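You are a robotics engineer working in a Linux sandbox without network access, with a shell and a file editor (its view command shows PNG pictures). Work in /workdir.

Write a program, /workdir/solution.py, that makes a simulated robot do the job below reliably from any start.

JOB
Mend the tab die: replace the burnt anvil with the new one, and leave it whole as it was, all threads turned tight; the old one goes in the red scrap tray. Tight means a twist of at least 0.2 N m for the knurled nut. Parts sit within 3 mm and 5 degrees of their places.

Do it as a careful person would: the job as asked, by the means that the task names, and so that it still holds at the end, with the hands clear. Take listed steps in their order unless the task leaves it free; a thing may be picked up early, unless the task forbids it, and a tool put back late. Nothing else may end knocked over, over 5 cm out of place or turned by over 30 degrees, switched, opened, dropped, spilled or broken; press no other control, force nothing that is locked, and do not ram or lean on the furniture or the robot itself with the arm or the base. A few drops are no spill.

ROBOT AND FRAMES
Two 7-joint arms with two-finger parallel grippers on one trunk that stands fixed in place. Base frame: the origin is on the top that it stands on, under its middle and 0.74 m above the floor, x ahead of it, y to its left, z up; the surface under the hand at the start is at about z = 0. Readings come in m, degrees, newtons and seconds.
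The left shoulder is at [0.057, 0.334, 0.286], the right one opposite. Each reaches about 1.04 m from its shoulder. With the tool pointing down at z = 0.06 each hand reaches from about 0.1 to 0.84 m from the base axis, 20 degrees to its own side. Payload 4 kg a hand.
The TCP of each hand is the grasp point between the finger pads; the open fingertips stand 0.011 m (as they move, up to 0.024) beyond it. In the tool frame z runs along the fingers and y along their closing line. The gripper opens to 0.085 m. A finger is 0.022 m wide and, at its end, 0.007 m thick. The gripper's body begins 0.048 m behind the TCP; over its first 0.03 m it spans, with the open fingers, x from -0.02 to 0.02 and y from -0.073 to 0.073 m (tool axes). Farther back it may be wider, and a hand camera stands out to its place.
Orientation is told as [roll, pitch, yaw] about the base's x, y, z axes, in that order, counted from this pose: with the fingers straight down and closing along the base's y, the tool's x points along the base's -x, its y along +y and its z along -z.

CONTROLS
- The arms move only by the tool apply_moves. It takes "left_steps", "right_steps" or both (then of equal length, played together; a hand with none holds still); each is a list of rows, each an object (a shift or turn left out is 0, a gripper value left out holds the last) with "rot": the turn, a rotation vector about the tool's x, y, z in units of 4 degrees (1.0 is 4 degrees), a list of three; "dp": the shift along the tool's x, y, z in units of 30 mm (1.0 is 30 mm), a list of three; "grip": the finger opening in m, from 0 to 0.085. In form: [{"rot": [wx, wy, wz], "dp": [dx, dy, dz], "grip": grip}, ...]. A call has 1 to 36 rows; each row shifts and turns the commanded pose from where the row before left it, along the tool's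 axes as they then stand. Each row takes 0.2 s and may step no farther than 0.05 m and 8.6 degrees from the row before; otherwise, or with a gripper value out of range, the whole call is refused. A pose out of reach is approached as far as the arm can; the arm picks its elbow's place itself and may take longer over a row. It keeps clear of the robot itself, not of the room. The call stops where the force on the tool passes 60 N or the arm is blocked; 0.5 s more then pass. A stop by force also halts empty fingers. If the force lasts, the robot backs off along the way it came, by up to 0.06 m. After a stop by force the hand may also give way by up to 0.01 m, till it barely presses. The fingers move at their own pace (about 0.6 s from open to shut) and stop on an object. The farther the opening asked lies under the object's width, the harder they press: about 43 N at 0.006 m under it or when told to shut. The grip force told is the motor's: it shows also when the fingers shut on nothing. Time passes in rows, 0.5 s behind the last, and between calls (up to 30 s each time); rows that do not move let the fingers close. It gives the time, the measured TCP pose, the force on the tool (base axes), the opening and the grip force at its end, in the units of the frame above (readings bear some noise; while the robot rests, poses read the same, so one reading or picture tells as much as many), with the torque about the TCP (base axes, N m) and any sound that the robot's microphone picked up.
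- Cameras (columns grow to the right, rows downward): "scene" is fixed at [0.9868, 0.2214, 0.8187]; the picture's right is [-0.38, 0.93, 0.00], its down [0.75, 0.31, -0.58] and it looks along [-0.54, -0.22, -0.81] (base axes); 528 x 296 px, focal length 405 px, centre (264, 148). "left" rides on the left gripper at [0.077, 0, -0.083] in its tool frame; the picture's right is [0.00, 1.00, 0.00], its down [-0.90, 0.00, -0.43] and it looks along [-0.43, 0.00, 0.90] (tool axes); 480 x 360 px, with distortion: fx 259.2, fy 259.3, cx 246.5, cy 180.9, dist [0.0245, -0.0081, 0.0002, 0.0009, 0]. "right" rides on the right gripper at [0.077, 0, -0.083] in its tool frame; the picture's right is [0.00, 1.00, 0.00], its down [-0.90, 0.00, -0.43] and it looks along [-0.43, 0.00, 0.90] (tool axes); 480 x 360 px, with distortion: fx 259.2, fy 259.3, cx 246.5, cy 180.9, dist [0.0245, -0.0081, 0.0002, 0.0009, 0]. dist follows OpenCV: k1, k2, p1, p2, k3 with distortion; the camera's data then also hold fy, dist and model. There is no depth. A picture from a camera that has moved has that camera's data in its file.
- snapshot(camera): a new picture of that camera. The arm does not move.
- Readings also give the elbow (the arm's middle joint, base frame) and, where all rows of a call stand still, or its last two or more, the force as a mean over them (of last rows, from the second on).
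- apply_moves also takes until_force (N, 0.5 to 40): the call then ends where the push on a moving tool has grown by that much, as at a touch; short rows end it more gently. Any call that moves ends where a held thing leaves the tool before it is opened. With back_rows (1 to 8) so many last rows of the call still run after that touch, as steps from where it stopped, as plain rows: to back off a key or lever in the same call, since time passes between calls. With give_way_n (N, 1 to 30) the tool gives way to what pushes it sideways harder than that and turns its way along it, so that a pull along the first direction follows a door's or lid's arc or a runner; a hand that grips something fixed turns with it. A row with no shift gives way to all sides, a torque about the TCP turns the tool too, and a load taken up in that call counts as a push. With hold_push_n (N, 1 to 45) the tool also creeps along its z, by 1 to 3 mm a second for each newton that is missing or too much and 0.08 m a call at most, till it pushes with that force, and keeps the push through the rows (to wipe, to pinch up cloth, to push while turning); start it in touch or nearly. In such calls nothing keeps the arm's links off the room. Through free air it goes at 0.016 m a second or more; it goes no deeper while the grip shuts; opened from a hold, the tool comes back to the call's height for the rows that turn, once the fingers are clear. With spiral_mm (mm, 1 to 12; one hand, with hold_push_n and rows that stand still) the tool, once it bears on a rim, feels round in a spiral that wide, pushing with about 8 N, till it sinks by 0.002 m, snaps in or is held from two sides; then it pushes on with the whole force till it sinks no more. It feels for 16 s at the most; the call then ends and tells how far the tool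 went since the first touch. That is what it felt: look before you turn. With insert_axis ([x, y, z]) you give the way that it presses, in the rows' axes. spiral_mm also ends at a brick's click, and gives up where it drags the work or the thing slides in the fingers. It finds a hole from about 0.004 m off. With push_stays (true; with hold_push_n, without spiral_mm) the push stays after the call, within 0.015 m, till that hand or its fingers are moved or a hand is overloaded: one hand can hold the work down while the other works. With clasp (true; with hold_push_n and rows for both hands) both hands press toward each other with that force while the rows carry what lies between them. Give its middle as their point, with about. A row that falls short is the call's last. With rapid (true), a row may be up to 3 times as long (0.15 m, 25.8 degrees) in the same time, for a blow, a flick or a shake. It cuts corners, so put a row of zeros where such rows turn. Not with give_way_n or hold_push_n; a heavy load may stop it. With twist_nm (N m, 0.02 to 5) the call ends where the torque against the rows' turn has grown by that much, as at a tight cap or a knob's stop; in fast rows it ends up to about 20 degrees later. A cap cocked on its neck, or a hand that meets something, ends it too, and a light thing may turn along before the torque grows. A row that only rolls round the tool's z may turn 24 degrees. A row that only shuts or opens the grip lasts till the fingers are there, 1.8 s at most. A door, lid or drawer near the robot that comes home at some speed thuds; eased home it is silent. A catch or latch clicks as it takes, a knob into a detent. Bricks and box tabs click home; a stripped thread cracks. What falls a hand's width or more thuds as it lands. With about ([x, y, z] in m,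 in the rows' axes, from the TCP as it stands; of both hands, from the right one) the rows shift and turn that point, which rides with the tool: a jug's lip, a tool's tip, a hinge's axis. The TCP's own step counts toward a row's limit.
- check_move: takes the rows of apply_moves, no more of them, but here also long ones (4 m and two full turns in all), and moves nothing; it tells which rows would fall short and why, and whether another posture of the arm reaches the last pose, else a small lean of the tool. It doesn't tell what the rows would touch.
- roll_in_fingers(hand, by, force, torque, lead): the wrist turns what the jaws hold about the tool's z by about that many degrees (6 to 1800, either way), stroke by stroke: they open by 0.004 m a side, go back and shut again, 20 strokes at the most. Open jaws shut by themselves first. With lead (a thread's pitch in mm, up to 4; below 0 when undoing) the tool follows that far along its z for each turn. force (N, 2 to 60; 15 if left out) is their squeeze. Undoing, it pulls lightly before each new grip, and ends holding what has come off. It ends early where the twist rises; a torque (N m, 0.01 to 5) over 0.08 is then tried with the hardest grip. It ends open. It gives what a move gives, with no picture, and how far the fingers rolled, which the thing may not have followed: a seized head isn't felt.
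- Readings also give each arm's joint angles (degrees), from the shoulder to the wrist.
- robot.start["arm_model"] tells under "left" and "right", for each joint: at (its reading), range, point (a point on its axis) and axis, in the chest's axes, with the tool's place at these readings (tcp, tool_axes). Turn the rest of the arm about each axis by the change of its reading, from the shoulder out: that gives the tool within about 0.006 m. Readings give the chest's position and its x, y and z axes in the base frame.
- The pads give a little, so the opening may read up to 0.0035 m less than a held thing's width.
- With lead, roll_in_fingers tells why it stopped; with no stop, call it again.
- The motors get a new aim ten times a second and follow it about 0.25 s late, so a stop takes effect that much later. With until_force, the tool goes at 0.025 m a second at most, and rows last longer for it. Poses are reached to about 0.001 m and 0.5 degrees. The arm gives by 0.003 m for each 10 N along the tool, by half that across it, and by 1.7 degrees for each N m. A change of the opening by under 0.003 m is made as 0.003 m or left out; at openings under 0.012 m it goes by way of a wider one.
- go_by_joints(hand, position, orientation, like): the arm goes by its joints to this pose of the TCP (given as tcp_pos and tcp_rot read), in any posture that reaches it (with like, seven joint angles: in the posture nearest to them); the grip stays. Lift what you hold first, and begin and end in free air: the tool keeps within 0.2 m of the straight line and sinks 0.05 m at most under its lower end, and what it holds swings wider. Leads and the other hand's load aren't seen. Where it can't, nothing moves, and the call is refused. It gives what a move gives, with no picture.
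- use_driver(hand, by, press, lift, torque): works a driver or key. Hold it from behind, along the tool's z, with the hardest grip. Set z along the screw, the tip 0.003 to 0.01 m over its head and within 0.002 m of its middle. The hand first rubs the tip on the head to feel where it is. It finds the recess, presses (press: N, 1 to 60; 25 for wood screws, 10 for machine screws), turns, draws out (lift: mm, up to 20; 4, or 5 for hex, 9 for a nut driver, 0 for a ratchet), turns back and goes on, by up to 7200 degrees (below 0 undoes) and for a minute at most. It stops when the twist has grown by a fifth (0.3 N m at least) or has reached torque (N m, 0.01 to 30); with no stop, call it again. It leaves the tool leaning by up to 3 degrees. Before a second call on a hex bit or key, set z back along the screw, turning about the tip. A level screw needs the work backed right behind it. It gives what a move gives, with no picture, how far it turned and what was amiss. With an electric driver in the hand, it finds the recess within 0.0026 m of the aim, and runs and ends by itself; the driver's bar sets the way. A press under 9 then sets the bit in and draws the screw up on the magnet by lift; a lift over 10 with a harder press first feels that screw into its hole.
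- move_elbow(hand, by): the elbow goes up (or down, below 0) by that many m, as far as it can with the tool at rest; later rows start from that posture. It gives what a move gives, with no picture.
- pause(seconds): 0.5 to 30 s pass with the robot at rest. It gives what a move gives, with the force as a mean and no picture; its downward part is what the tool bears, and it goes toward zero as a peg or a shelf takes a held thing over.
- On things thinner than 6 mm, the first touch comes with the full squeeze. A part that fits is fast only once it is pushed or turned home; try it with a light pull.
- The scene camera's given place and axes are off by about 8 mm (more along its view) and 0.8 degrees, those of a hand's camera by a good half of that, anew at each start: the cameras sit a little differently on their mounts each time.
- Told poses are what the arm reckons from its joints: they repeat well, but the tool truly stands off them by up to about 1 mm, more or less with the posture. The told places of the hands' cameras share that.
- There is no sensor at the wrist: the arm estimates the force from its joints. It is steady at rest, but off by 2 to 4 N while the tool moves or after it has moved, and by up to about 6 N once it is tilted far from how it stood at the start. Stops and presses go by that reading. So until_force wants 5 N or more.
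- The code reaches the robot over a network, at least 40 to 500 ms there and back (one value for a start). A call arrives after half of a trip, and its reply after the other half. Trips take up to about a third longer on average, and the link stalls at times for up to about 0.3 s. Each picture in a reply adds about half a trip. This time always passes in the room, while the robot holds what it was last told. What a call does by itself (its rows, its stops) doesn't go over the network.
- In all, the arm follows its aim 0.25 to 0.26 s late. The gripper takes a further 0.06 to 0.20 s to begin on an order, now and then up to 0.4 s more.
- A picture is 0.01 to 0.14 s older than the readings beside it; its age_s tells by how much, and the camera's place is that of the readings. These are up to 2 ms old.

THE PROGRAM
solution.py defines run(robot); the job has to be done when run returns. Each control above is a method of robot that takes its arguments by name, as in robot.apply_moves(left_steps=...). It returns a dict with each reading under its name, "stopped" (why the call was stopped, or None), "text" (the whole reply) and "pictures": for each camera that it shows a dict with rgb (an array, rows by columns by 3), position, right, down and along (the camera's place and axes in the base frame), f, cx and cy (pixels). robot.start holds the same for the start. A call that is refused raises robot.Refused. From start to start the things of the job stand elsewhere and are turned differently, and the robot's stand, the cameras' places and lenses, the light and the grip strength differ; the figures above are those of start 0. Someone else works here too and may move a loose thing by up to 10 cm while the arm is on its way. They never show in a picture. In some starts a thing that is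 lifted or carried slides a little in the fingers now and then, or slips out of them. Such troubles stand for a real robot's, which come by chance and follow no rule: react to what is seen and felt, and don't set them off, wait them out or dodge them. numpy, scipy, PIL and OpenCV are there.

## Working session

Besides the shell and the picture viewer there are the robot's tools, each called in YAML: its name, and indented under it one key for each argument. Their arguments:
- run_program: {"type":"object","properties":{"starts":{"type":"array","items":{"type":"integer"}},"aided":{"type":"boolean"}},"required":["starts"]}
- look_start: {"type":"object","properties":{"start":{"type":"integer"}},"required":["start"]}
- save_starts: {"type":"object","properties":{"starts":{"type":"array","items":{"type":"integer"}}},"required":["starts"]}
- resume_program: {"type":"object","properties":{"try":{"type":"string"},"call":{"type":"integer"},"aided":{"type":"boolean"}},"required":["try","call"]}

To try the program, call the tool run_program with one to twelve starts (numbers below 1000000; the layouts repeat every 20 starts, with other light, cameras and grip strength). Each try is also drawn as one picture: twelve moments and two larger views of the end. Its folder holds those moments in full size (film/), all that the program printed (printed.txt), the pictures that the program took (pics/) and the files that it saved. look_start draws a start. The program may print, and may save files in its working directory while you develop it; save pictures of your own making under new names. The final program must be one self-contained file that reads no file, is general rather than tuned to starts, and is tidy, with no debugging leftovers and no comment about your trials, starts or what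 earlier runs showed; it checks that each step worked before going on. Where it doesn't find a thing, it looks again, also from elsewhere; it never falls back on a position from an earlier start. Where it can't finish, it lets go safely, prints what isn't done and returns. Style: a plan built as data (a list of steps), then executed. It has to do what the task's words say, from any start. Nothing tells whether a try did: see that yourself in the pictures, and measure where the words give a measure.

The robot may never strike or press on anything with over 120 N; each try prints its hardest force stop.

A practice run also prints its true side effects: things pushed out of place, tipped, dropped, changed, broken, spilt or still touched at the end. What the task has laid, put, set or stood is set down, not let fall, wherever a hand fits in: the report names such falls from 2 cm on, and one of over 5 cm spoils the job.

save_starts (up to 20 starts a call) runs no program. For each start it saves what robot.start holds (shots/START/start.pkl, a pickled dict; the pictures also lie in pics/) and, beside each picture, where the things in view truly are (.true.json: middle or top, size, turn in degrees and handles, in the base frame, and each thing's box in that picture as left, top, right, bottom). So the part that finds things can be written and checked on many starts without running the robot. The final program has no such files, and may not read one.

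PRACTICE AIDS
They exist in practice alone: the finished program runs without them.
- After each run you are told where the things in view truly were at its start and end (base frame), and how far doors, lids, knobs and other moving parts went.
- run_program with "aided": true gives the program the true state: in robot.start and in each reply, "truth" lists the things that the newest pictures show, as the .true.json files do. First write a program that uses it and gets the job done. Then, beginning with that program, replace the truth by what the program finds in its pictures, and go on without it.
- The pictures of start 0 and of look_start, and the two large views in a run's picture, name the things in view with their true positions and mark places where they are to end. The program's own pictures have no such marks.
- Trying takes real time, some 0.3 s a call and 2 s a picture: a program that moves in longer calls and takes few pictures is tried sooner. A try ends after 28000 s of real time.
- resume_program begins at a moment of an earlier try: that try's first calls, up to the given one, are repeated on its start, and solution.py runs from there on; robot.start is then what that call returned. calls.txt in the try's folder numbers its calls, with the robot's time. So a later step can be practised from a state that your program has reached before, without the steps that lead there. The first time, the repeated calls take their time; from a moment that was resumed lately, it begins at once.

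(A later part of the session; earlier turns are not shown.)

```bash
cd /workdir; cat src/40_arm.py src/50_bench.py src/55_grasps.py
```

```text
# ---------------------------------------------------------------------------
# The arm
# ---------------------------------------------------------------------------

WIDE = 0.085
UPPER_ARM, FOREARM, WRIST_TO_TCP = 0.421, 0.314, 0.310


def hand_pose(xyz, yaw, lean=(0, 0, 0)):
    """A tool that points down at this yaw and is then leant by a rotation vector."""
    return pose(xyz, lean) @ spin(z=yaw) @ DOWN


def lifted(where, height):
    return shift(z=height) @ where


def yaw_and_lean(tool):
    _, _, z, w = Rotation.from_matrix((tool @ DOWN)[:3, :3]).as_quat()
    yaw = math.degrees(2 * math.atan2(z, w))
    return yaw, turn_of(tool @ DOWN @ spin(z=-yaw))


class Arm:
    """Moves one hand; each move is planned from the pose that was last read."""

    def __init__(self, robot, side):
        self.robot, self.side = robot, side
        self.sign = 1 if side == "left" else -1
        self.shoulder = np.add(robot.start["chest position"], robot.start["arm_model"][side]["point"][1])
        self.heard = ""
        self.read(robot.start)

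    def read(self, reply):
        turn = Rotation.from_euler("xyz", reply[f"{self.side}_tcp_rot"], degrees=True)
        self.tool = pose(reply[f"{self.side}_tcp_pos"], turn.as_rotvec(degrees=True)) @ DOWN
        self.gap = reply[f"{self.side}_finger_gap"]
        self.last_joint = reply[f"{self.side}_joint angles"][6]
        self.stop = reply["stopped"] or ""
        self.heard += " ".join(line for line in reply["text"].splitlines() if "heard" in line)

    def bearing(self, xyz):
        """The direction from the shoulder to a place."""
        return math.degrees(math.atan2(xyz[1] - self.shoulder[1], xyz[0] - self.shoulder[0]))

    def winding(self, tool):
        """How far the wrist is turned from its middle, where the camera is on the far side."""
        return wrap(yaw_and_lean(tool)[0] - self.bearing(place_of(tool)) - 180)

    def pointing(self, xyz, winding=0.0, lean=0.0):
        """The tool at a place, with the wrist so wound, and pointing outward by `lean`."""
        bearing = self.bearing(xyz)
        return hand_pose(xyz, bearing + 180 + winding, transform(spin(z=bearing), [0, -lean, 0]))

    def reaches(self, tool):
        """A quick test of a pose against the arm's length and the wrist's range."""
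        to_wrist = place_of(tool) - WRIST_TO_TCP * tool[:3, 2] - self.shoulder
        span = norm(to_wrist)
        if not 0.27 < span < 0.715 or not -160 < self.sign * self.winding(tool) < 140:
            return False
        along = to_wrist / span
        foot = (span ** 2 + UPPER_ARM ** 2 - FOREARM ** 2) / (2 * span)
        elbow = foot * along + math.sqrt(UPPER_ARM ** 2 - foot ** 2) * unit(UP - along[2] * along)
        bend = math.degrees(math.acos(np.clip(unit(to_wrist - elbow) @ tool[:3, 2], -1, 1)))
        return 12 < bend < 110

    def path(self, targets, step, turn):
        """Poses from the tool's own through the targets, with a short rest at each.

        The wrist turns the way that does not lead past its end.
        """
        poses = [self.tool]
        yaw, lean = yaw_and_lean(self.tool)
        by_joint = self.bearing(place_of(self.tool)) + 180 - self.sign * self.last_joint
        yaw = by_joint + wrap(yaw - by_joint)
        for target in targets:
            start, end = place_of(poses[-1]), place_of(target)
            new_yaw, new_lean = yaw_and_lean(target)
            change = wrap(new_yaw - yaw)
            if abs(change) > 15:
                change = self.bearing(end) + 180 + self.winding(target) - yaw
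            angle = abs(change) + norm(new_lean - lean)
            count = max(1, math.ceil(norm(end - start) / step), math.ceil(angle / turn))
            for share in np.r_[1:count + 1, count, count] / count:
                poses.append(hand_pose(start + share * (end - start), yaw + share * change,
                                       lean + share * (new_lean - lean)))
            yaw, lean = yaw + change, new_lean
        return poses

    def rows(self, targets, step, turn):
        poses = self.path(targets, step, turn)
        changes = [inverse(a) @ b for a, b in zip(poses, poses[1:])]
        return [{"dp": (place_of(c) / 0.03).tolist(), "rot": (turn_of(c) / 4).tolist()} for c in changes]

    def can_follow(self, targets):
        """Ask the robot whether it could go through the targets."""
        rows = [row for row in self.rows(targets, 0.15, 30) if norm(row["dp"] + row["rot"]) > 1e-6]
        try:
            return "fall short" not in self.robot.check_move(**{f"{self.side}_steps": rows[:36]})["text"]
        except self.robot.Refused:
            return False

    def play(self, rows, **options):
        self.heard = ""
        for first in range(0, len(rows), 36):
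            self.read(self.robot.apply_moves(**{f"{self.side}_steps": rows[first:first + 36]}, **options))
            if self.stop:
                break

    def move(self, *targets, step=0.04, grip=None, **options):
        """Go through the targets; True if the hand has arrived."""
        rows = self.rows(targets, step, 8.0)
        if grip is not None:
            rows[0]["grip"] = float(grip)
        self.play(rows, **options)
        distance, angle = apart(self.tool, targets[-1])
        if not self.stop and distance < 1.2 * MM and angle < 0.8:
            self.tool = targets[-1]
        return not self.stop and distance < 6 * MM and angle < 3

    def grip(self, gap):
        tool = self.tool
        self.play([{"grip": float(gap)}])
        if not self.stop and apart(tool, self.tool)[0] < 1.2 * MM:
            self.tool = tool

    def feel_round(self):
        """Push lightly and feel round in a small spiral, until what is held sinks into its hole."""
        self.play([{"dp": [0, 0, 0]}] * 3, hold_push_n=10, spiral_mm=4)

    def press(self, force):
        self.play([{"dp": [0, 0, 0]}] * 12, hold_push_n=force)

    def roll(self, angle, **options):
        self.read(self.robot.roll_in_fingers(hand=self.side, by=angle, **options))

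    def fold_away(self):
        """Lift the hand and draw it back in front of its own shoulder."""
        self.move(lifted(self.tool, 0.48 - self.tool[2, 3]))
        place = self.shoulder + [0.30, -0.054 * self.sign, 0.21]
        try:
            self.read(self.robot.go_by_joints(hand=self.side, position=place.tolist(),
                                              orientation=[0, 0, 60 * self.sign], like=[10, 10, 0, 70, 0, 100, 100]))
        except self.robot.Refused:
            print(f"The {self.side} hand stays where it is, lifted.")


# ---------------------------------------------------------------------------
# The bench: what is known to be where, and where there is room
# ---------------------------------------------------------------------------

class Bench:
    """The poses of the things at rest, and a map of the table top that was seen bare."""

    CELL, CELLS = 2 * MM, 600

    def __init__(self, middle):
        self.places, self.doubtful = {}, set()
        self.corner = middle[:2] - self.CELL * self.CELLS / 2
        columns, rows = np.meshgrid(np.arange(self.CELLS), np.arange(self.CELLS))
        self.ground = np.c_[self.corner + self.CELL * np.c_[columns.ravel(), rows.ravel()], 0 * rows.ravel()]
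        self.bare = np.zeros((self.CELLS, self.CELLS), np.uint8)

    def others(self, *parts):
        return [(part, where) for part, where in self.places.items() if part not in parts]

    def cells(self, points):
        return np.clip(np.round((points[:, :2] - self.corner) / self.CELL), 0, self.CELLS - 1).astype(np.int32)

    def lookup(self, grid, points):
        columns, rows = self.cells(points).T
        return grid[rows, columns]

    def note(self, view):
        """Mark what the view shows of the bare table; small blue patches are pictures or mirrors."""
        _, labels, stats, _ = cv2.connectedComponentsWithStats(view.colours["table"].astype(np.uint8))
        areas = np.r_[0, stats[1:, 4]]
        table = (areas > max(0.25 * areas.max(), 5000))[labels].astype(np.uint8)
        pixels = view.project(self.ground).reshape(self.CELLS, self.CELLS, 2).astype(np.float32)
        self.bare |= cv2.remap(table, pixels, None, cv2.INTER_NEAREST)

    def put(self, part, where):
        """Record a thing; from now on its shape stands for it on the map."""
        self.places[part] = where
        self.doubtful.discard(part)
        self.bare |= self.footprints([(part, where)])

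    def suppose(self, part, where):
        """Record where a thing should be, until it has been looked at closely."""
        self.places[part] = where
        self.doubtful.add(part)

    def forget(self, place):
        """Something has changed here: the table counts as taken until it is seen bare again."""
        cv2.circle(self.bare, self.cells(place[None])[0].tolist(), int(0.05 / self.CELL), 0, -1)
        self.bare |= self.footprints(self.others())

    def footprints(self, things):
        mask = np.zeros_like(self.bare)
        for part, where in things:
            for solid in part.shape.solids:
                cv2.fillConvexPoly(mask, cv2.convexHull(self.cells(transform(where, solid))), 1)
        return cv2.dilate(mask, disc(4))

    def hills(self):
        """Heights that stand for whatever may be where the table was never seen bare."""
        unknown = cv2.morphologyEx(1 - self.bare, cv2.MORPH_OPEN, disc(1))
        heights = np.minimum(cv2.distanceTransform(unknown, cv2.DIST_L2, 3) * self.CELL * 2.5, 0.28)
        return cv2.dilate(heights, disc(2))

    def relief(self, *without):
        """Heights over the table, with some room to spare round everything."""
        heights = np.zeros(self.bare.shape, np.float32)
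        for part, where in self.others(*without):
            for solid in part.shape.solids:
                corners, top = transform(where, solid), np.zeros_like(heights)
                cv2.fillConvexPoly(top, cv2.convexHull(self.cells(corners)), corners[:, 2].max())
                heights = np.maximum(heights, top)
        return np.maximum(cv2.dilate(heights, disc(2)), self.hills())

    def headroom(self, relief, points):
        return (points[:, 2] - self.lookup(relief, points)).min()

    def open_from_above(self, points, margin):
        """Whether the points can come straight down to where they are, past all known things."""
        for part, where in self.others():
            corners = transform(where, part.shape.corners)
            near = points[((points > corners.min(0) - [0.01, 0.01, 1]) & (points < corners.max(0) + 0.01)).all(1)]
            if len(near) and part.shape.hides(transform(inverse(where), near), 1000 * where[2, :3], margin).any():
                return False
        return True

    def buries(self, part, where):
        """Whether a part at this pose would be sunk in the table or in the die's base."""
        points = transform(inverse(self.places[BASE]), transform(where, part.shape.skin()))
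        low, high = BASE.shape.boxes[0].T
        return points[:, 2].min() < -2 * MM or ((points > low + 2 * MM) & (points < high - 2 * MM)).all(1).any()

    def open_places(self, footprint, near, without):
        """Places for a footprint (points round its middle) on the bare table, the best first."""
        room = cv2.distanceTransform((self.relief(without) <= 0).astype(np.uint8), cv2.DIST_L2, 3) * self.CELL
        ranked = []
        for offset in itertools.product(np.arange(-0.3, 0.31, 0.015), repeat=2):
            xy = near[:2] + offset
            least = self.lookup(room, footprint[:, :2] + xy).min()
            if least > 0.012:
                ranked.append((norm(offset) - 4 * min(least, 0.035), xy))
        return [xy for _, xy in sorted(ranked, key=lambda item: item[0])]


# ---------------------------------------------------------------------------
# Ways to hold a part
# ---------------------------------------------------------------------------

PITCHES = (0, 18, -18, 30, -30, 36, -36, 54, -54, 60, -60)


@dataclasses.dataclass
class Grasp:
    tool: np.ndarray        # the tool's pose in the part's frame
    width: float
    slack: float = 0.016    # by how much the open fingers stand wider

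    @property
    def opening(self):
        return self.width + self.slack


def handles(part):
    """The grasps with which a part goes into the die and out of it."""
    turns = range(0, 360, 15) if part is NUT else (180, 0)
    return [Grasp(part.handle(turn), part.width * MM) for turn in turns]


def free_grasps(part, where):
    """Grasps of a part whichever way it lies, as (merit, grasp), in groups that turn the tool alike.

    The fingers close level, along one of the part's axes, on two patches that face each other.
    """
    skin, middle = transform(where, part.shape.skin(1.5 * MM)), transform(where, part.shape.middle)
    skin = skin[::1 + len(skin) // 3000]
    for axis, side, pitch in itertools.product(where[:3, :3].T, (1, -1), PITCHES):
        if abs(axis[2]) > 0.85:
            continue
        frame = hand_pose(middle, math.degrees(math.atan2(-side * axis[0], side * axis[1]))) @ spin(y=pitch)
        points, group = transform(inverse(frame), skin), []
        for across, depth in itertools.product(np.arange(-24, 25, 3) * MM, np.arange(-15, 13, 1.5) * MM):
            held = points[(np.abs(points[:, 0] - across) < 10 * MM) & (points[:, 2] < depth - MM)]
            if len(held) < 8:
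                continue
            low, high = held[:, 1].min(), held[:, 1].max()
            patches = held[held[:, 1] < low + MM], held[held[:, 1] > high - MM]
            contact = [patch.mean(0)[[0, 2]] for patch in patches]
            if not 0.007 < high - low < 0.066 or norm(contact[0] - contact[1]) > 0.45 * (high - low):
                continue
            bite = min(min(np.ptp(patch[:, [0, 2]], axis=0).min() for patch in patches), 0.008)
            merit = bite / 0.008 - abs(pitch) / 200 - norm(np.mean(contact, 0)) / 0.05 - abs(across) / 0.1
            tool = frame @ shift(across, (low + high) / 2, depth - tip_length(high - low))
            if min(depth - z for _, z in contact) > 2.5 * MM:
                group.append((merit, Grasp(inverse(where) @ tool, high - low)))
        yield sorted(group, key=lambda item: -item[0])


def stance_for(part, grasp):
    """The most upright way in which a part so held can be stood on the table, or None."""
    fingers = transform(grasp.tool, np.vstack([finger_shape(round(gap / MM)).corners
                                               for gap in (grasp.width, grasp.opening)]))
    for stance in STANCES:
        up = stance[2, :3]
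        if -grasp.tool[:3, 2] @ up > 0.45 and (fingers @ up).min() > (part.shape.corners @ up).min() + 1.5 * MM:
            return stance
    return None
```

```bash
cd /workdir; cat src/60_job.py
```

```text
# ---------------------------------------------------------------------------
# Moving about over the bench, and looking
# ---------------------------------------------------------------------------

class Worker:
    def __init__(self, robot):
        self.robot = robot
        self.arm = self.bench = self.die = self.mount = self.table_tint = None
        self.held = self.grasp = None
        self.views, self.seats, self.out_of_reach = [], {}, []

    def held_pose(self, tool=None):
        return (self.arm.tool if tool is None else tool) @ inverse(self.grasp.tool)

    def load(self, gap=None):
        """Points on the hand and on what it holds, in the tool's frame."""
        points = hand_points(self.arm.gap if gap is None else gap)
        if self.held is None:
            return points
        return np.vstack([points, transform(inverse(self.grasp.tool), self.held.shape.skin())])

    def check_hold(self):
        if self.held and ("left the tool" in self.arm.stop or self.arm.gap < self.grasp.width - 4.5 * MM):
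            part, where, self.held = self.held, self.held_pose(), None
            below = self.seats[part][2, 3] if norm((where - self.seats[part])[:2, 3]) < 0.02 else 0
            self.bench.suppose(part, resting(part, where, transform(where, part.shape.middle), below))
            raise Trouble(f"the {part.name} slipped out of the fingers")

    def move(self, *targets, **options):
        arrived = self.arm.move(*targets, **options)
        self.check_hold()
        return arrived

    def rise(self, height):
        return self.move(lifted(self.arm.tool, height), step=0.008)

    def hover(self, target, gap=None, margin=0.02):
        """Go over everything to the target, or as near above it as leaves the margin."""
        arm, relief = self.arm, self.bench.relief()
        points = np.vstack([self.load(), self.load(gap)])
        needed = [tool[2, 3] - self.bench.headroom(relief, transform(tool, points))
                  for tool in arm.path([target], 0.008, 5)]
        end = lifted(target, max(0, needed[-1] + margin - target[2, 3]))
        level = max(needed) + max(margin, 0.012)
        route = [lifted(tool, level - tool[2, 3]) for tool in (arm.tool, end) if level > tool[2, 3] + MM] + [end]
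        if not self.move(*route, step=0.025 if self.held else 0.04, grip=gap):
            self.out_of_reach.append(target)
            raise Trouble(f"the hand did not get there ({arm.stop or 'out of reach'})")

    def feel_down(self, target, beyond, force):
        """Go straight down to the target and on by `beyond`, until a touch. Gives the height left over it."""
        self.move(lifted(target, self.arm.tool[2, 3] - target[2, 3]), step=0.01)
        self.move(lifted(target, -beyond), step=0.002, until_force=force)
        return self.arm.tool[2, 3] - target[2, 3]

    def can_reach(self, tool):
        return (self.arm.reaches(tool) and self.arm.reaches(lifted(tool, 0.04))
                and not any(same_pose(BASE, tool, other, 0.03, 8) for other in self.out_of_reach))

    def fits(self, tool, gap, hills, margin=0.003):
        """Whether the open hand can come straight down to this pose."""
        points = transform(tool, hand_points(gap))
        return (self.can_reach(tool) and points[:, 2].min() > MM and self.bench.headroom(hills, points) > 0
                and self.bench.open_from_above(points, margin))

    def look(self):
        picture = self.robot.snapshot(camera=self.arm.side)["pictures"][self.arm.side]
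        view = View(picture, self.arm.gap, self.mount, self.table_tint)
        if apart(view.tool, self.arm.tool)[0] < 3 * MM:
            self.arm.tool = view.tool
        if self.mount is not None:
            self.bench.note(view)
        self.views = self.views[-7:] + [view]
        return view

    def viewpoint(self, xyz, winding, offset):
        """The tool at an offset from a place that it points at; it leans if the place is far or near."""
        for lean, unwind in itertools.product((0, 10, -10, 20, 30, 40), (1, 0.7)):
            tool = self.arm.pointing(xyz, winding * unwind, lean) @ shift(*offset)
            if self.can_reach(tool):
                return tool
        raise Trouble("a place is out of the hand camera's reach")

    def look_at(self, xyz, winding=0.0, distance=0.12):
        self.hover(self.viewpoint(xyz, winding, (0.1 * distance - 0.012, 0, -distance)), None if self.held else WIDE)
        return self.look()

    def in_view(self, view, *without):
        """The things that can hide or be mistaken for others in a view."""
        held = [(self.held, self.held_pose(view.tool))] if self.held and self.held not in without else []
        return self.bench.others(*without) + held


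# ---------------------------------------------------------------------------
# Finding things
# ---------------------------------------------------------------------------

SURVEY = [(0, (0.05, 0.0, -0.26)), (-110, (0.03, -0.07, -0.22)), (-55, (0.0, 0.05, -0.17)),
          (0, (0.01, -0.07, -0.19)), (55, (0.0, -0.05, -0.17)), (110, (0.03, 0.07, -0.22))]


class Finder(Worker):
    def survey(self):
        """Find the die, bring the nearer hand over it, and measure it from all sides."""
        pictures = self.robot.start["pictures"] if self.arm is None else {}
        score, die = 0, None
        for camera in ("scene", "left", "right"):
            picture = pictures.get(camera) or self.robot.snapshot(camera=camera)["pictures"][camera]
            score, die = max((score, die), spot_die(View(picture)), key=lambda found: found[0])
            if score > 0.55:
                break
        if self.arm is None:
            middle = place_of(die) if score > 0.35 else np.array([0.5, 0.01, 0.0])
            self.arm, spare = sorted((Arm(self.robot, side) for side in ("left", "right")),
                                     key=lambda arm: norm(arm.shoulder - middle))
            spare.fold_away()
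        die = self.sweep_for_die(die if score > 0.35 else None)
        views = [self.look() for winding, offset in SURVEY if self.move(self.viewpoint(place_of(die), winding, offset))]
        if len(views) < 4:
            raise Trouble("the die cannot be seen from enough sides")
        self.die, mount, support = calibrate(views, die)
        if support < 0.5:
            raise Trouble("the pictures do not agree on where the die is")
        self.views, self.mount, self.table_tint = views, mount, views[0].table_tint
        self.bench = Bench(place_of(self.die))
        for view in views:
            self.bench.note(view)
        self.seats = dict(whole_die(self.die))
        for part, where in self.seats.items():
            self.bench.put(part, where)
        self.assign_pockets(0)

    def sweep_for_die(self, rough):
        """The die's pose from the hand camera, high over its rough place or else over the whole bench."""
        places = [] if rough is None else [place_of(rough)]
        places += [self.arm.shoulder * [1, 1, 0] + transform(spin(z=-self.arm.sign * bearing), [0.48, 0, 0])
                   for bearing in (0, 30, -30)]
        for place in places:
            if self.move(self.viewpoint(place, 0, (0.04, 0, -0.30)), grip=WIDE):
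                score, die = spot_die(self.look())
                if score > 0.45:
                    return die
        raise Trouble("the die is nowhere to be seen")

    def assign_pockets(self, burnt):
        self.seats[BURNT] = self.seats[NEW] = self.die @ shift(*np.multiply(POCKETS[burnt], MM))
        self.seats[SOUND] = self.die @ shift(*np.multiply(POCKETS[1 - burnt], MM))
        for part in (BURNT, SOUND):
            self.bench.put(part, self.seats[part])

    def tell_anvils_apart(self):
        """The burnt anvil is the one with the dark top."""
        top = np.array(list(itertools.product((-2, 0, 2), (-3, 0, 3), [27.5])))
        for winding in (0, 60, -60):
            view = self.look_at(transform(self.die, [0, 0, 0.05]), winding, 0.1)
            pixels = [view.project(transform(self.die, (top + pocket) * MM)).round().astype(int) for pocket in POCKETS]
            light = [np.median(view.light[v, u]) for u, v in map(np.transpose, pixels)]
            if min(light) < 0.6 * max(light):
                return self.assign_pockets(int(np.argmin(light)))
        raise Trouble("neither anvil looks burnt")

    def find(self, part):
        """Measure where a part is now. If it is not where it was, look about for it."""
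        tried = []
        for guess in self.leads(part):
            if len(tried) < 10 and not any(norm((guess - other)[:2]) < 0.02 for other in tried):
                tried.append(guess)
                where = self.inspect(part, guess)
                if where is not None:
                    self.bench.put(part, where)
                    return where
        raise Trouble(f"the {part.name} is nowhere to be seen")

    def leads(self, part):
        """Places worth a close look: the last known, then those seen in ever more pictures."""
        middle = place_of(self.die)
        last = self.bench.places.get(part)
        if last is not None:
            yield transform(last, part.shape.middle)
        yield from self.glimpses(part, self.views if last is None else self.views[-3:])
        places = [middle if last is None else place_of(last) * [1, 1, 0], middle]
        places += [transform(self.die, 0.17 * side) for side in circle(6)]
        for place, winding in zip(places, itertools.cycle((0, 90, -90))):
            if 0.25 < norm((place - self.arm.shoulder)[:2]) < 0.8:
                yield from self.glimpses(part, [self.look_at(place, winding, 0.25)])

    def glimpses(self, part, views):
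        found = [item for view in views for item in sightings(view, part, self.in_view(view, part))[:8]]
        middles = [transform(where, part.shape.middle) for score, where in sorted(found, key=lambda item: -item[0])
                   if score > 0.25]
        return [middle for middle in middles if norm(middle - place_of(self.die)) < 0.38
                and 0.2 < norm((middle - self.arm.shoulder)[:2]) < 0.95]

    def inspect(self, part, guess):
        """Look closely at a place; gives the part's pose if it is there, whichever way it lies."""
        last = self.bench.places.get(part)
        winding = 0 if last is None or part is NUT else self.arm.winding(last @ part.handle(180))
        winding = winding if abs(winding) < 90 else wrap(winding + 180)
        distance = 0.16 if part is TRAY else 0.12
        views = [self.look_at(guess, winding, distance)]
        others = self.in_view(views[0], part)
        if last is not None and part not in self.bench.doubtful:
            score, where = judge(views, part, last, others, "xyZ")
            if score > 0.6 and same_pose(part, where, last, 2 * MM, 4):
                return where
        if part is not TRAY:
            views += [self.look_at(guess, 0.4 * winding + turn, distance) for turn in (-75, 75)]
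            others = self.in_view(views[0], part)

        def best(starts, axes, reaches):
            starts = [item for item in starts if norm((transform(item[1], part.shape.middle) - guess)[:2]) < 0.05]
            found = [judge(views, part, where, others, axes, reaches) for _, where in distinct(starts, part, 14)]
            return max((item for item in found if not self.bench.buries(part, item[1])),
                       key=lambda item: item[0], default=(0, None))

        starts = [] if last is None else [(1, last)]
        score, where = best(starts + sightings(views[0], part, others), "xyZ", (4, 2, 1.5))
        if part is not TRAY:
            starts = [(1, start) for start in (last, where) if start is not None]
            if score < 0.62:
                starts += tumbled(views, part, others, guess)
            free_score, free = best(starts, "xyzXYZ", (8, 4, 2, 1.5))
            if free_score > max(score + 0.05, 0.55) and not (score > 0.5 and same_pose(part, free, where, 2 * MM, 3)):
                return free
        return where if score > 0.5 else None

    def confirm(self, part):
        """Make sure from where the hand is that a part has not been moved; gives its pose as seen."""
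        view, where = self.look(), self.bench.places[part]
        score, seen = judge([view], part, where, self.in_view(view, part), "xyZ", (3, 1.5))
        if score < 0.4 or not same_pose(part, seen, where, 3 * MM, 8):
            self.bench.suppose(part, where)
            raise Trouble(f"the {part.name} is no longer where it was")
        return seen

    def check_grasp(self):
        """Measure how far the held part has slid along the fingers."""
        view, found = self.look(), []
        for slide in np.arange(-3, 13, 3) * MM:
            score, where = judge([view], self.held, self.held_pose(view.tool @ shift(z=slide)),
                                 self.bench.others(), "z", (3, 1.5), view.tool)
            found.append((score - 6 * apart(where, self.held_pose(view.tool))[0], where))
        score, where = max(found, key=lambda item: item[0])
        if score > 0.3:
            self.grasp = dataclasses.replace(self.grasp, tool=inverse(where) @ view.tool)
        return view

    def in_seat(self, part, distance=0.002, angle=4):
        return same_pose(part, self.bench.places[part], self.seats[part], distance, angle)

    def on_table(self, part):
        return transform(self.bench.places[part], part.shape.corners)[:, 2].min() < 0.003


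# ---------------------------------------------------------------------------
# Taking things and setting them down
# ---------------------------------------------------------------------------

class Handler(Finder):
    def come_over(self, part, grasp):
        """Bring the open fingers round a part, after a last look at it from just above."""
        where = self.bench.places[part]
        tool = where @ grasp.tool
        top = transform(where, part.shape.corners)[:, 2].max()
        tips = transform(tool, hand_points(grasp.opening))[:, 2].min()
        self.hover(lifted(tool, top - tips + 0.008), grasp.opening, margin=0.004)
        seen = self.confirm(part)
        if part is NUT:
            seen = shift(*(place_of(seen) - place_of(where))) @ where
        self.bench.suppose(part, seen)
        if self.feel_down(seen @ grasp.tool, 0, 10) > 2 * MM:
            self.bench.forget(place_of(seen))
            raise Trouble(f"the fingers met something beside the {part.name}")
        return seen

    def take(self, part, grasp):
        where = self.come_over(part, grasp)
        self.arm.grip(0)
        if abs(self.arm.gap - grasp.width) > 3.5 * MM:
            raise Trouble(f"the fingers did not shut on the {part.name}")
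        self.lift(part, dataclasses.replace(grasp, tool=inverse(where) @ self.arm.tool))

    def lift(self, part, grasp):
        where = self.bench.places.pop(part)
        self.held, self.grasp = part, grasp
        if not self.rise(0.02):
            self.held = None
            self.bench.suppose(part, where)
            raise Trouble(f"the {part.name} does not come free")

    def release(self, where):
        part, self.held = self.held, None
        self.arm.grip(self.grasp.opening)
        self.bench.put(part, where)
        self.rise(0.035)

    def seat_for(self, part, grasp, winding):
        """Of a part's equal seats in the die, the one at which the wrist is wound nearest to this."""
        seats = [self.seats[part] @ spin(z=turn) for turn in range(0, 360, part.repeat)]
        return min(seats, key=lambda seat: abs(self.arm.winding(seat @ grasp.tool) - winding))

    def best_handle(self, part):
        """A handle that the hand can take now and bring to the part's seat, or None."""
        where, hills = self.bench.places[part], self.bench.hills()
        standing = self.on_table(part) and tilt_of(where) < 2
        grasps = [grasp for grasp in handles(part)
                  if self.can_reach(self.seat_for(part, grasp, 0) @ grasp.tool) and self.can_reach(where @ grasp.tool)
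                  and (self.in_seat(part, 0.008) or standing and self.fits(where @ grasp.tool, grasp.opening, hills))]
        return min(grasps, key=lambda grasp: abs(self.arm.winding(where @ grasp.tool)), default=None)

    def fetch(self, part):
        """Take a part by a handle, after shifting it or standing it up if that is needed."""
        for _ in range(5):
            self.find(part)
            grasp = self.best_handle(part)
            if grasp is not None:
                return self.take(part, grasp)
            self.rearrange(part)
        raise Trouble(f"the {part.name} cannot be brought into a good position")

    def rearrange(self, part):
        """Take a part as it lies and put it on the open table, as nearly upright as the hand can."""
        where = self.bench.places[part]
        groups = [group for group in free_grasps(part, where) if group and self.can_reach(where @ group[0][1].tool)]
        for slack, margin in ((0.016, 0.003), (0.008, 0.0012)):
            choices = [choice for group in groups for choice in self.usable(part, group, slack, margin)]
            for _, grasp in sorted(choices, key=lambda item: -item[0])[:12]:
                for goal in itertools.islice(self.table_places(part, grasp), 3):
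                    pick, down = where @ grasp.tool, goal @ grasp.tool
                    if self.arm.can_follow([lifted(pick, 0.05), pick, lifted(pick, 0.1), lifted(down, 0.1), down]):
                        self.take(part, grasp)
                        return self.set_down(goal)
        raise Trouble(f"the hand finds no way to the {part.name}")

    def usable(self, part, group, slack, margin):
        """Of a group of grasps, the best that has room for each stance it leads to, as (merit, grasp)."""
        where, hills, best = self.bench.places[part], self.bench.hills(), {}
        for merit, grasp in group:
            grasp = dataclasses.replace(grasp, slack=slack)
            stance = stance_for(part, grasp)
            uprightness = None if stance is None else round(stance[2, 2])
            if uprightness not in (None, *best) and self.fits(where @ grasp.tool, grasp.opening, hills, margin):
                best[uprightness] = merit + 0.7 * uprightness, grasp
        return best.values()

    def table_places(self, part, grasp):
        """Poses on the free table for a part so held, the handiest first."""
        stance, hills = stance_for(part, grasp), self.bench.hills()
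        inward = unit((self.arm.shoulder - place_of(self.die)) * [1, 1, 0])

        def awkwardness(yaw):
            """It is best turned as in the die, and if on its side, with its top towards the arm."""
            turn = self.die @ spin(z=yaw) @ stance
            return abs(self.arm.winding(turn @ grasp.tool)) + 60 * bool(yaw % part.repeat) - 150 * turn[:3, 2] @ inward

        for yaw in [] if stance is None else sorted(range(0, 360, 45), key=awkwardness):
            turn = resting(part, self.die @ spin(z=yaw) @ stance, (0, 0))
            hand = transform(turn @ grasp.tool, hand_points(grasp.opening))
            footprint = np.vstack([transform(turn, part.shape.skin(0.01)), hand[hand[:, 2] < 0.03][::10]])
            goals = [shift(*xy) @ turn for xy in self.bench.open_places(footprint, place_of(self.die), part)
                     if 0.33 < norm(xy - self.arm.shoulder[:2]) < 0.68]
            yield from itertools.islice((goal for goal in goals[:300]
                                         if self.fits(goal @ grasp.tool, grasp.opening, hills)), 1)

    def park(self):
        goal = next(self.table_places(self.held, self.grasp), None)
        if goal is None:
            raise Trouble(f"there is no room for the {self.held.name}")
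        self.set_down(goal)

    def set_down(self, goal):
        """Set the held part down at the goal, if the pictures show the bare table there."""
        outline = transform(goal, self.held.shape.skin()) * [1, 1, 0]
        ground = np.vstack([outline + 0.008 * side for side in circle(4)])

        def ground_is_bare():
            view = self.check_grasp()
            bare = view.share("table", ground, view.cover(view.fingers + [(self.held, self.held_pose(view.tool))], 6))
            return bare is None or bare > 0.7

        self.hover(lifted(goal @ self.grasp.tool, 0.025))
        if ground_is_bare():
            left = self.feel_down(goal @ self.grasp.tool, 0.012, 8)
            if left < 2.5 * MM or left < 0.015 and ground_is_bare():
                return self.release(goal)
        self.bench.forget(place_of(goal))
        raise Trouble(f"the place for the {self.held.name} is no longer free")

    def lower_into_seat(self, part, winding=0, proud=0.0):
        """Lower the held part into its seat, or until it stands `proud` of it; gives the seat."""
        self.hover(self.seat_for(part, self.grasp, winding) @ self.grasp.tool)
        self.check_grasp()
        seat = self.seat_for(part, self.grasp, winding)
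        left = self.feel_down(seat @ self.grasp.tool, 0.004, 10)
        if left > proud + 2 * MM or part is NUT:
            self.arm.feel_round()
            self.check_hold()
            self.check_grasp()
            if self.held_pose()[2, 3] - seat[2, 3] > proud + 2.5 * MM:
                self.park()
                self.bench.suppose(part, self.bench.places[part])
                raise Trouble(f"the {part.name} does not go into its seat")
        return seat

    def check_seat(self, part):
        self.bench.suppose(part, self.seats[part])
        self.find(part)
        if not self.in_seat(part):
            raise Trouble(f"the {part.name} does not sit in its place")
        self.bench.put(part, self.seats[part])


# ---------------------------------------------------------------------------
# The steps of the job. Each starts from whatever a failed attempt has left.
# ---------------------------------------------------------------------------

NUT_PITCH, NUT_STROKE, NUT_TORQUE = 1.0, 230, 0.45
NUT_TRAVEL, BAR_SNAP = 0.0065, 0.005


class Job(Handler):
    def take_off(self, part):
        """Lift a part off the die and stand it on the table."""
        if self.held is None:
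            self.find(part)
            if self.on_table(part):
                return
            if part is NUT and self.in_seat(NUT, 0.012, 8):
                self.undo_nut()
            elif self.best_handle(part):
                self.take(part, self.best_handle(part))
            else:
                return self.rearrange(part)
        self.park()

    def turn_nut(self, angle, end, **options):
        """Turn the nut, a stroke of the wrist at a time, until the robot tells of this end."""
        lowest = self.seats[NUT] @ NUT.handle(0)
        for _ in range(16):
            height = np.clip(self.arm.tool[2, 3] - lowest[2, 3], 0, NUT_TRAVEL + MM)
            self.move(self.arm.pointing(place_of(lowest) + height * UP, angle / 2))
            self.arm.roll(angle, lead=math.copysign(NUT_PITCH, angle), **options)
            if end in self.arm.stop:
                return
            if self.arm.gap < NUT.width * MM:
                raise Trouble("the nut is not between the fingers")
        raise Trouble("the nut turns without end")

    def undo_nut(self):
        where = self.bench.places[NUT]
        tool = self.arm.pointing(place_of(where @ NUT.handle(0)))
        self.come_over(NUT, Grasp(inverse(where) @ tool, NUT.width * MM))
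        self.turn_nut(-NUT_STROKE, "come off", force=30)
        self.lift(NUT, handles(NUT)[0])

    def scrap(self, part):
        """Put a part down in the tray."""
        if self.held is None:
            if self.tray_is_filled():
                self.bench.places.pop(part, None)
                return
            self.fetch(part)
        goal = self.tray_place(part)
        self.hover(lifted(goal @ self.grasp.tool, 0.035))
        self.confirm(TRAY)
        if self.feel_down(goal @ self.grasp.tool, 0.008, 8) > 0.014:
            raise Trouble(f"the {part.name} met something on its way down")
        self.confirm(TRAY)
        self.release(goal)
        if not self.tray_is_filled():
            raise Trouble(f"the {part.name} is not to be seen in the tray")

    def tray_place(self, part):
        """A place on the tray's floor that the hand reaches with as little lean as may be."""
        tray, hills = self.find(TRAY), self.bench.hills()
        inward = unit((self.arm.shoulder - place_of(tray)) * [1, 1, 0])
        for lean, nearer, winding in itertools.product(range(0, 50, 6), (0, 0.01, 0.02), (0, 35, -35, 70, -70)):
            xy = place_of(tray) + nearer * inward
            goal = resting(part, self.held_pose(self.arm.pointing(xy, winding, lean)), xy, 4 * MM)
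            if self.fits(goal @ self.grasp.tool, self.grasp.opening, hills, 0.005):
                return goal
        raise Trouble("the tray is out of reach")

    def tray_is_filled(self):
        """Whether something dark lies in the tray."""
        tray, view = self.find(TRAY), self.views[-1]
        inside = view.cover([(TRAY_INSIDE, tray)]) & ~view.cover(view.fingers, 4)
        return (inside & view.colours["dark"]).sum() > 0.12 * view.area([(BURNT, tray)])

    def refit(self, part):
        """Put a part into its seat in the die."""
        if self.held is None:
            if part in self.bench.doubtful and self.find(part) is not None and self.in_seat(part):
                return
            self.fetch(part)
        self.release(self.lower_into_seat(part))
        self.check_seat(part)

    def screw_on(self, part):
        """Start the nut on its stud and turn it tight; one left half on is first undone again."""
        if self.held is None and self.in_seat(part, 0.02, 180):
            self.find(part)
            if self.in_seat(part, 0.012, 8):
                self.undo_nut()
        if self.held is None:
            self.fetch(part)
        self.lower_into_seat(part, NUT_STROKE / 2, proud=NUT_TRAVEL)
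        self.held = None
        self.bench.suppose(part, self.seats[part])
        self.turn_nut(NUT_STROKE, "torque asked", force=20, torque=NUT_TORQUE)
        self.rise(0.035)
        self.check_seat(part)

    def snap_on(self, part):
        """Set the bar on the pillars and press it until it snaps."""
        if self.held is None:
            self.fetch(part)
        seat = self.lower_into_seat(part, proud=BAR_SNAP)
        self.move(lifted(seat @ self.grasp.tool, -0.016), step=0.002, until_force=40)
        if "snap" not in self.arm.heard:
            self.arm.press(45)
        self.release(seat)
        self.check_seat(part)

    def stand_clear(self):
        """Draw the hand well back, and see from there that the die is whole."""
        view = self.look_at(place_of(self.die), 0, 0.25)
        if fit([view], whole_die(self.die), "xy", (3, 1.5))[1] < 0.4:
            raise Trouble("the die does not look whole")

    def recover(self):
        """Get the hand into free air, with what it holds."""
        if self.bench is not None:
            if self.held is None:
                self.arm.grip(min(self.arm.gap + 0.012, WIDE))
            self.rise(0.03)

    def let_go(self):
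        """Put down what the hand still holds, on a free place or else just where it is."""
        if self.held is not None:
            try:
                self.park()
            except (Trouble, self.robot.Refused):
                if self.held is not None:
                    self.arm.move(lifted(self.arm.tool, -self.arm.tool[2, 3]), step=0.004, until_force=8)
                    self.release(self.held_pose())
        if self.bench is not None:
            self.rise(0.1)
```

```bash
cd /workdir; cat src/70_plan.py dev/hooks.py dev/lib.py dev/st.sh dev/track.py dev/part.py build.sh
```

```text
PLAN = [
    ("find the die", Job.survey),
    ("find the new anvil", Job.find, NEW),
    ("find the scrap tray", Job.find, TRAY),
    ("take off the stop bar", Job.take_off, BAR),
    ("take off the upper shoe", Job.take_off, SHOE),
    ("undo the knurled nut", Job.take_off, NUT),
    ("take off the keeper plate", Job.take_off, KEEPER),
    ("tell the burnt anvil from the sound one", Job.tell_anvils_apart),
    ("put the burnt anvil in the scrap tray", Job.scrap, BURNT),
    ("set the new anvil in its pocket", Job.refit, NEW),
    ("put back the keeper plate", Job.refit, KEEPER),
    ("turn the knurled nut tight", Job.screw_on, NUT),
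    ("put back the upper shoe", Job.refit, SHOE),
    ("press the stop bar home", Job.snap_on, BAR),
    ("see that the burnt anvil is still in the tray", Job.scrap, BURNT),
    ("take the hand clear", Job.stand_clear),
]
ATTEMPTS = 4


def attempt(job, title, action, *arguments):
    """Carry out one step, again after any trouble; True once it has worked."""
    for count in range(ATTEMPTS):
        try:
            if count:
                job.recover()
            action(job, *arguments)
            return True
        except (Trouble, job.robot.Refused) as trouble:
            print(f"{title}: {trouble}")
    return False


def run(robot):
    job = Job(robot)
    for index, step in enumerate(PLAN):
        if not attempt(job, *step):
            attempt(job, "let go", Job.let_go)
            print("Not done: " + "; ".join(title for title, *_ in PLAN[index:]) + ".")
            return
    print("The die is mended.")


# ---- development hooks (not part of the final program) ----
import pickle as _pk, time as _tm, traceback as _tb, builtins as _bi
_out = open('out.txt', 'w'); _LOG = []; _J = {}
np.set_printoptions(suppress=True, precision=1, linewidth=200)
def _p(*a):
    _out.write(' '.join(map(str, a)) + '\n'); _out.flush()
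def print(*a):
    _bi.print(str(a[0])[:110]); _p('PRINT', *a)
_NAMES = {'upper shoe': 'upper die shoe', 'sound anvil': 'anvil'}
def _terr(part, where):
    for t in _J.get('truth') or []:
        if t['name'] == _NAMES.get(part.name, part.name) and 'centre' in t:
            c = transform(where, (part.shape.corners.min(0) + part.shape.corners.max(0)) / 2)
            return f"err {(c - t['centre']) * 1000} yaw {wrap(2 * (yaw_of(where) - t['yaw'])) / 2:.1f} tilt {tilt_of(where):.1f}/{t['tilt']}"
    return ''
class _Robot:
    def __init__(s, r): s.r = r; s.start = r.start; s.Refused = r.Refused; s.n = 0
    def __getattr__(s, name):
        def call(**kw):
            r = getattr(s.r, name)(**kw); s.n += 1
            job = _J.get('job'); side = job.arm.side if job and job.arm else 'left'
            if name == 'snapshot':
                _J['truth'] = r.get('truth')
                _LOG.append(dict(tag=_J.get('tag'), pic=list(r['pictures'].values())[0], truth=r.get('truth'), gap=job.arm.gap if job.arm else None,
                                 held=job.held and (job.held.name, job.grasp.tool, job.grasp.width), places={p.name: w for p, w in job.bench.places.items()} if job.bench else {}, mount=job.mount, tint=job.table_tint))
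                _p(f'  #{s.n} picture {len(_LOG) - 1}')
            elif name == 'check_move': _p(f'  #{s.n} check', r['text'][:150])
            else:
                opts = {k: v for k, v in kw.items() if 'steps' not in k and k != 'hand'}
                ex = [l for l in r['text'].split('\n') if any(w in l for w in ('heard', 'reach', 'rolled', 'spiral', 'sank', 'felt', 'touch'))]
                _p(f'  #{s.n} {name[:5]}', opts or '', np.array(r[side + '_tcp_pos']) * 1000, np.array(r[side + '_tcp_rot']), 'F', np.array(r[side + '_wrist_force']), 'gap', r[side + '_finger_gap'], (r['stopped'] or '')[:90], *ex, *([r['text'][:700].replace('\n', ' | ')] if 'spiral_mm' in kw else []))
            return r
        return call
_judge = judge
def judge(views, part, where, others, axes, *a, **k):
    s, w = _judge(views, part, where, others, axes, *a, **k)
    if axes != 'z' and (s > 0.5 or len(views) == 1): _p(f'    judge {part.name} {axes} n={len(views)} {s:.2f} moved {apart(w, where)[0] * 1000:.1f} {apart(w, where)[1]:.1f}', _terr(part, w))
    return s, w
_cg = Job.check_grasp
def _check_grasp(self):
    g = self.grasp; v = _cg(self); d = inverse(self.grasp.tool) @ g.tool
    _p('    GRASP', self.held.name, 'slide', place_of(d) * 1000, turn_of(d), _terr(self.held, v.tool @ inverse(self.grasp.tool)))
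    return v
Job.check_grasp = _check_grasp
_fd = Job.feel_down
def _feel(self, *a):
    r = _fd(self, *a); _p(f'    FEEL left {r * 1000:.1f}'); return r
Job.feel_down = _feel
_att = attempt
def attempt(job, title, *a):
    _J['job'] = job; _J['tag'] = title; _p('STEP', title, f'cpu {_tm.process_time():.0f}')
    return _att(job, title, *a)
_run = run
def run(robot):
    try: _run(_Robot(robot))
    except Exception: _p(_tb.format_exc()); raise
    finally:
        job = _J['job']; _pk.dump(_LOG, open('log.pkl', 'wb'))
        if job.bench: cv2.imwrite('relief.png', np.clip(np.sqrt(job.bench.relief()) * 480, 0, 255).astype(np.uint8)[::-1])
import glob, pickle, json, sys, time
for f in sorted(glob.glob('/workdir/src/*.py')): exec(compile(open(f).read(), f, 'exec'))
np.set_printoptions(suppress=True, linewidth=200, precision=2)
def logs(pat): 
    for r in sorted(glob.glob(f'/workdir/runs/{pat}/log.pkl'), key=lambda r: int(r.split('start')[1].split('/')[0])):
        log = pickle.load(open(r, 'rb'))
        for e in log:
            if 'tcp' in e: e['tool'] = np.eye(4); e['tool'][:3, 3], e['tool'][:3, :3] = e['tcp']
        yield r.split('/')[-2], log
def things(log):
    T = {}
    for e in log:
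        for t in e['truth'] or []: T.setdefault(t['name'], t)
    return T
def true_die(T):
    nut = T['knurled nut']; return pose(nut['centre'], (0, 0, nut['yaw'] + 180)) @ shift(0, -0.033, -0.055)
def save(ims, cols, out='/workdir/v/a.png'):
    ims = list(ims)
    while len(ims) % cols: ims.append(ims[0] * 0)
    cv2.imwrite(out, np.vstack([np.hstack(ims[i:i + cols]) for i in range(0, len(ims), cols)]))
#!/bin/bash
# st.sh RUN 'step text' nlines [alljudges]
f=/workdir/runs/$1/out.txt
if [ -z "$4" ]; then sed -n "/STEP $2/,\$p" $f | grep -v 'xzY' ; else sed -n "/STEP $2/,\$p" $f; fi | head -$3 | sed -e 's/stopped in row [0-9]* (left hand): the force on the tool changed.*/TOUCH/' -e 's/  */ /g' | cut -c1-190
exec(open('/workdir/dev/lib.py').read())
for run, log in logs(sys.argv[1]):
    last = None
    for i, e in enumerate(log):
        t = next((t for t in e['truth'] or [] if t['name'] == sys.argv[2]), None)
        if t is None: continue
        s = f"{np.array(t['centre'])*1000} yaw {t['yaw']} tilt {t['tilt']}"
        if s != last: print(i, e['tag'][:22], s, 'HELD' if e['held'] else '')
        last = s
exec(open('/workdir/dev/lib.py').read())
# part.py name half scale cols run:i,i,i ...
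name, half, sc, cols = sys.argv[1], int(sys.argv[2]), float(sys.argv[3]), int(sys.argv[4]); ims = []
for a in sys.argv[5:]:
    run, idx = a.split(':'); log = next(logs(run))[1]
    for i in map(int, idx.split(',')):
        e = log[i]; v = View(e['pic'], e['gap'], e['mount'], e['tint'])
        t = next((t for l in log[i::-1] for t in l['truth'] or [] if t['name'] == name))
        c = v.project(np.array(t['centre'])).astype(int)
        im = np.pad(e['pic']['rgb'], ((400, 400), (400, 400), (0, 0)))[c[1] + 400 - half:c[1] + 400 + half, c[0] + 400 - half:c[0] + 400 + half]
        im = cv2.resize(im[::-1, ::-1, ::-1].copy(), None, fx=sc, fy=sc, interpolation=cv2.INTER_CUBIC)
        cv2.putText(im, f"{run[4:]} {i} t{t['tilt']}", (5, 15), 0, 0.5, (0, 255, 255), 1); ims.append(im)
save(ims, cols)
#!/bin/bash
cd /workdir; cat src/*.py > solution.py
for f in "$@"; do cat dev/$f.py >> solution.py; done
python -m py_compile solution.py && rm -rf __pycache__ && wc -l solution.py
```

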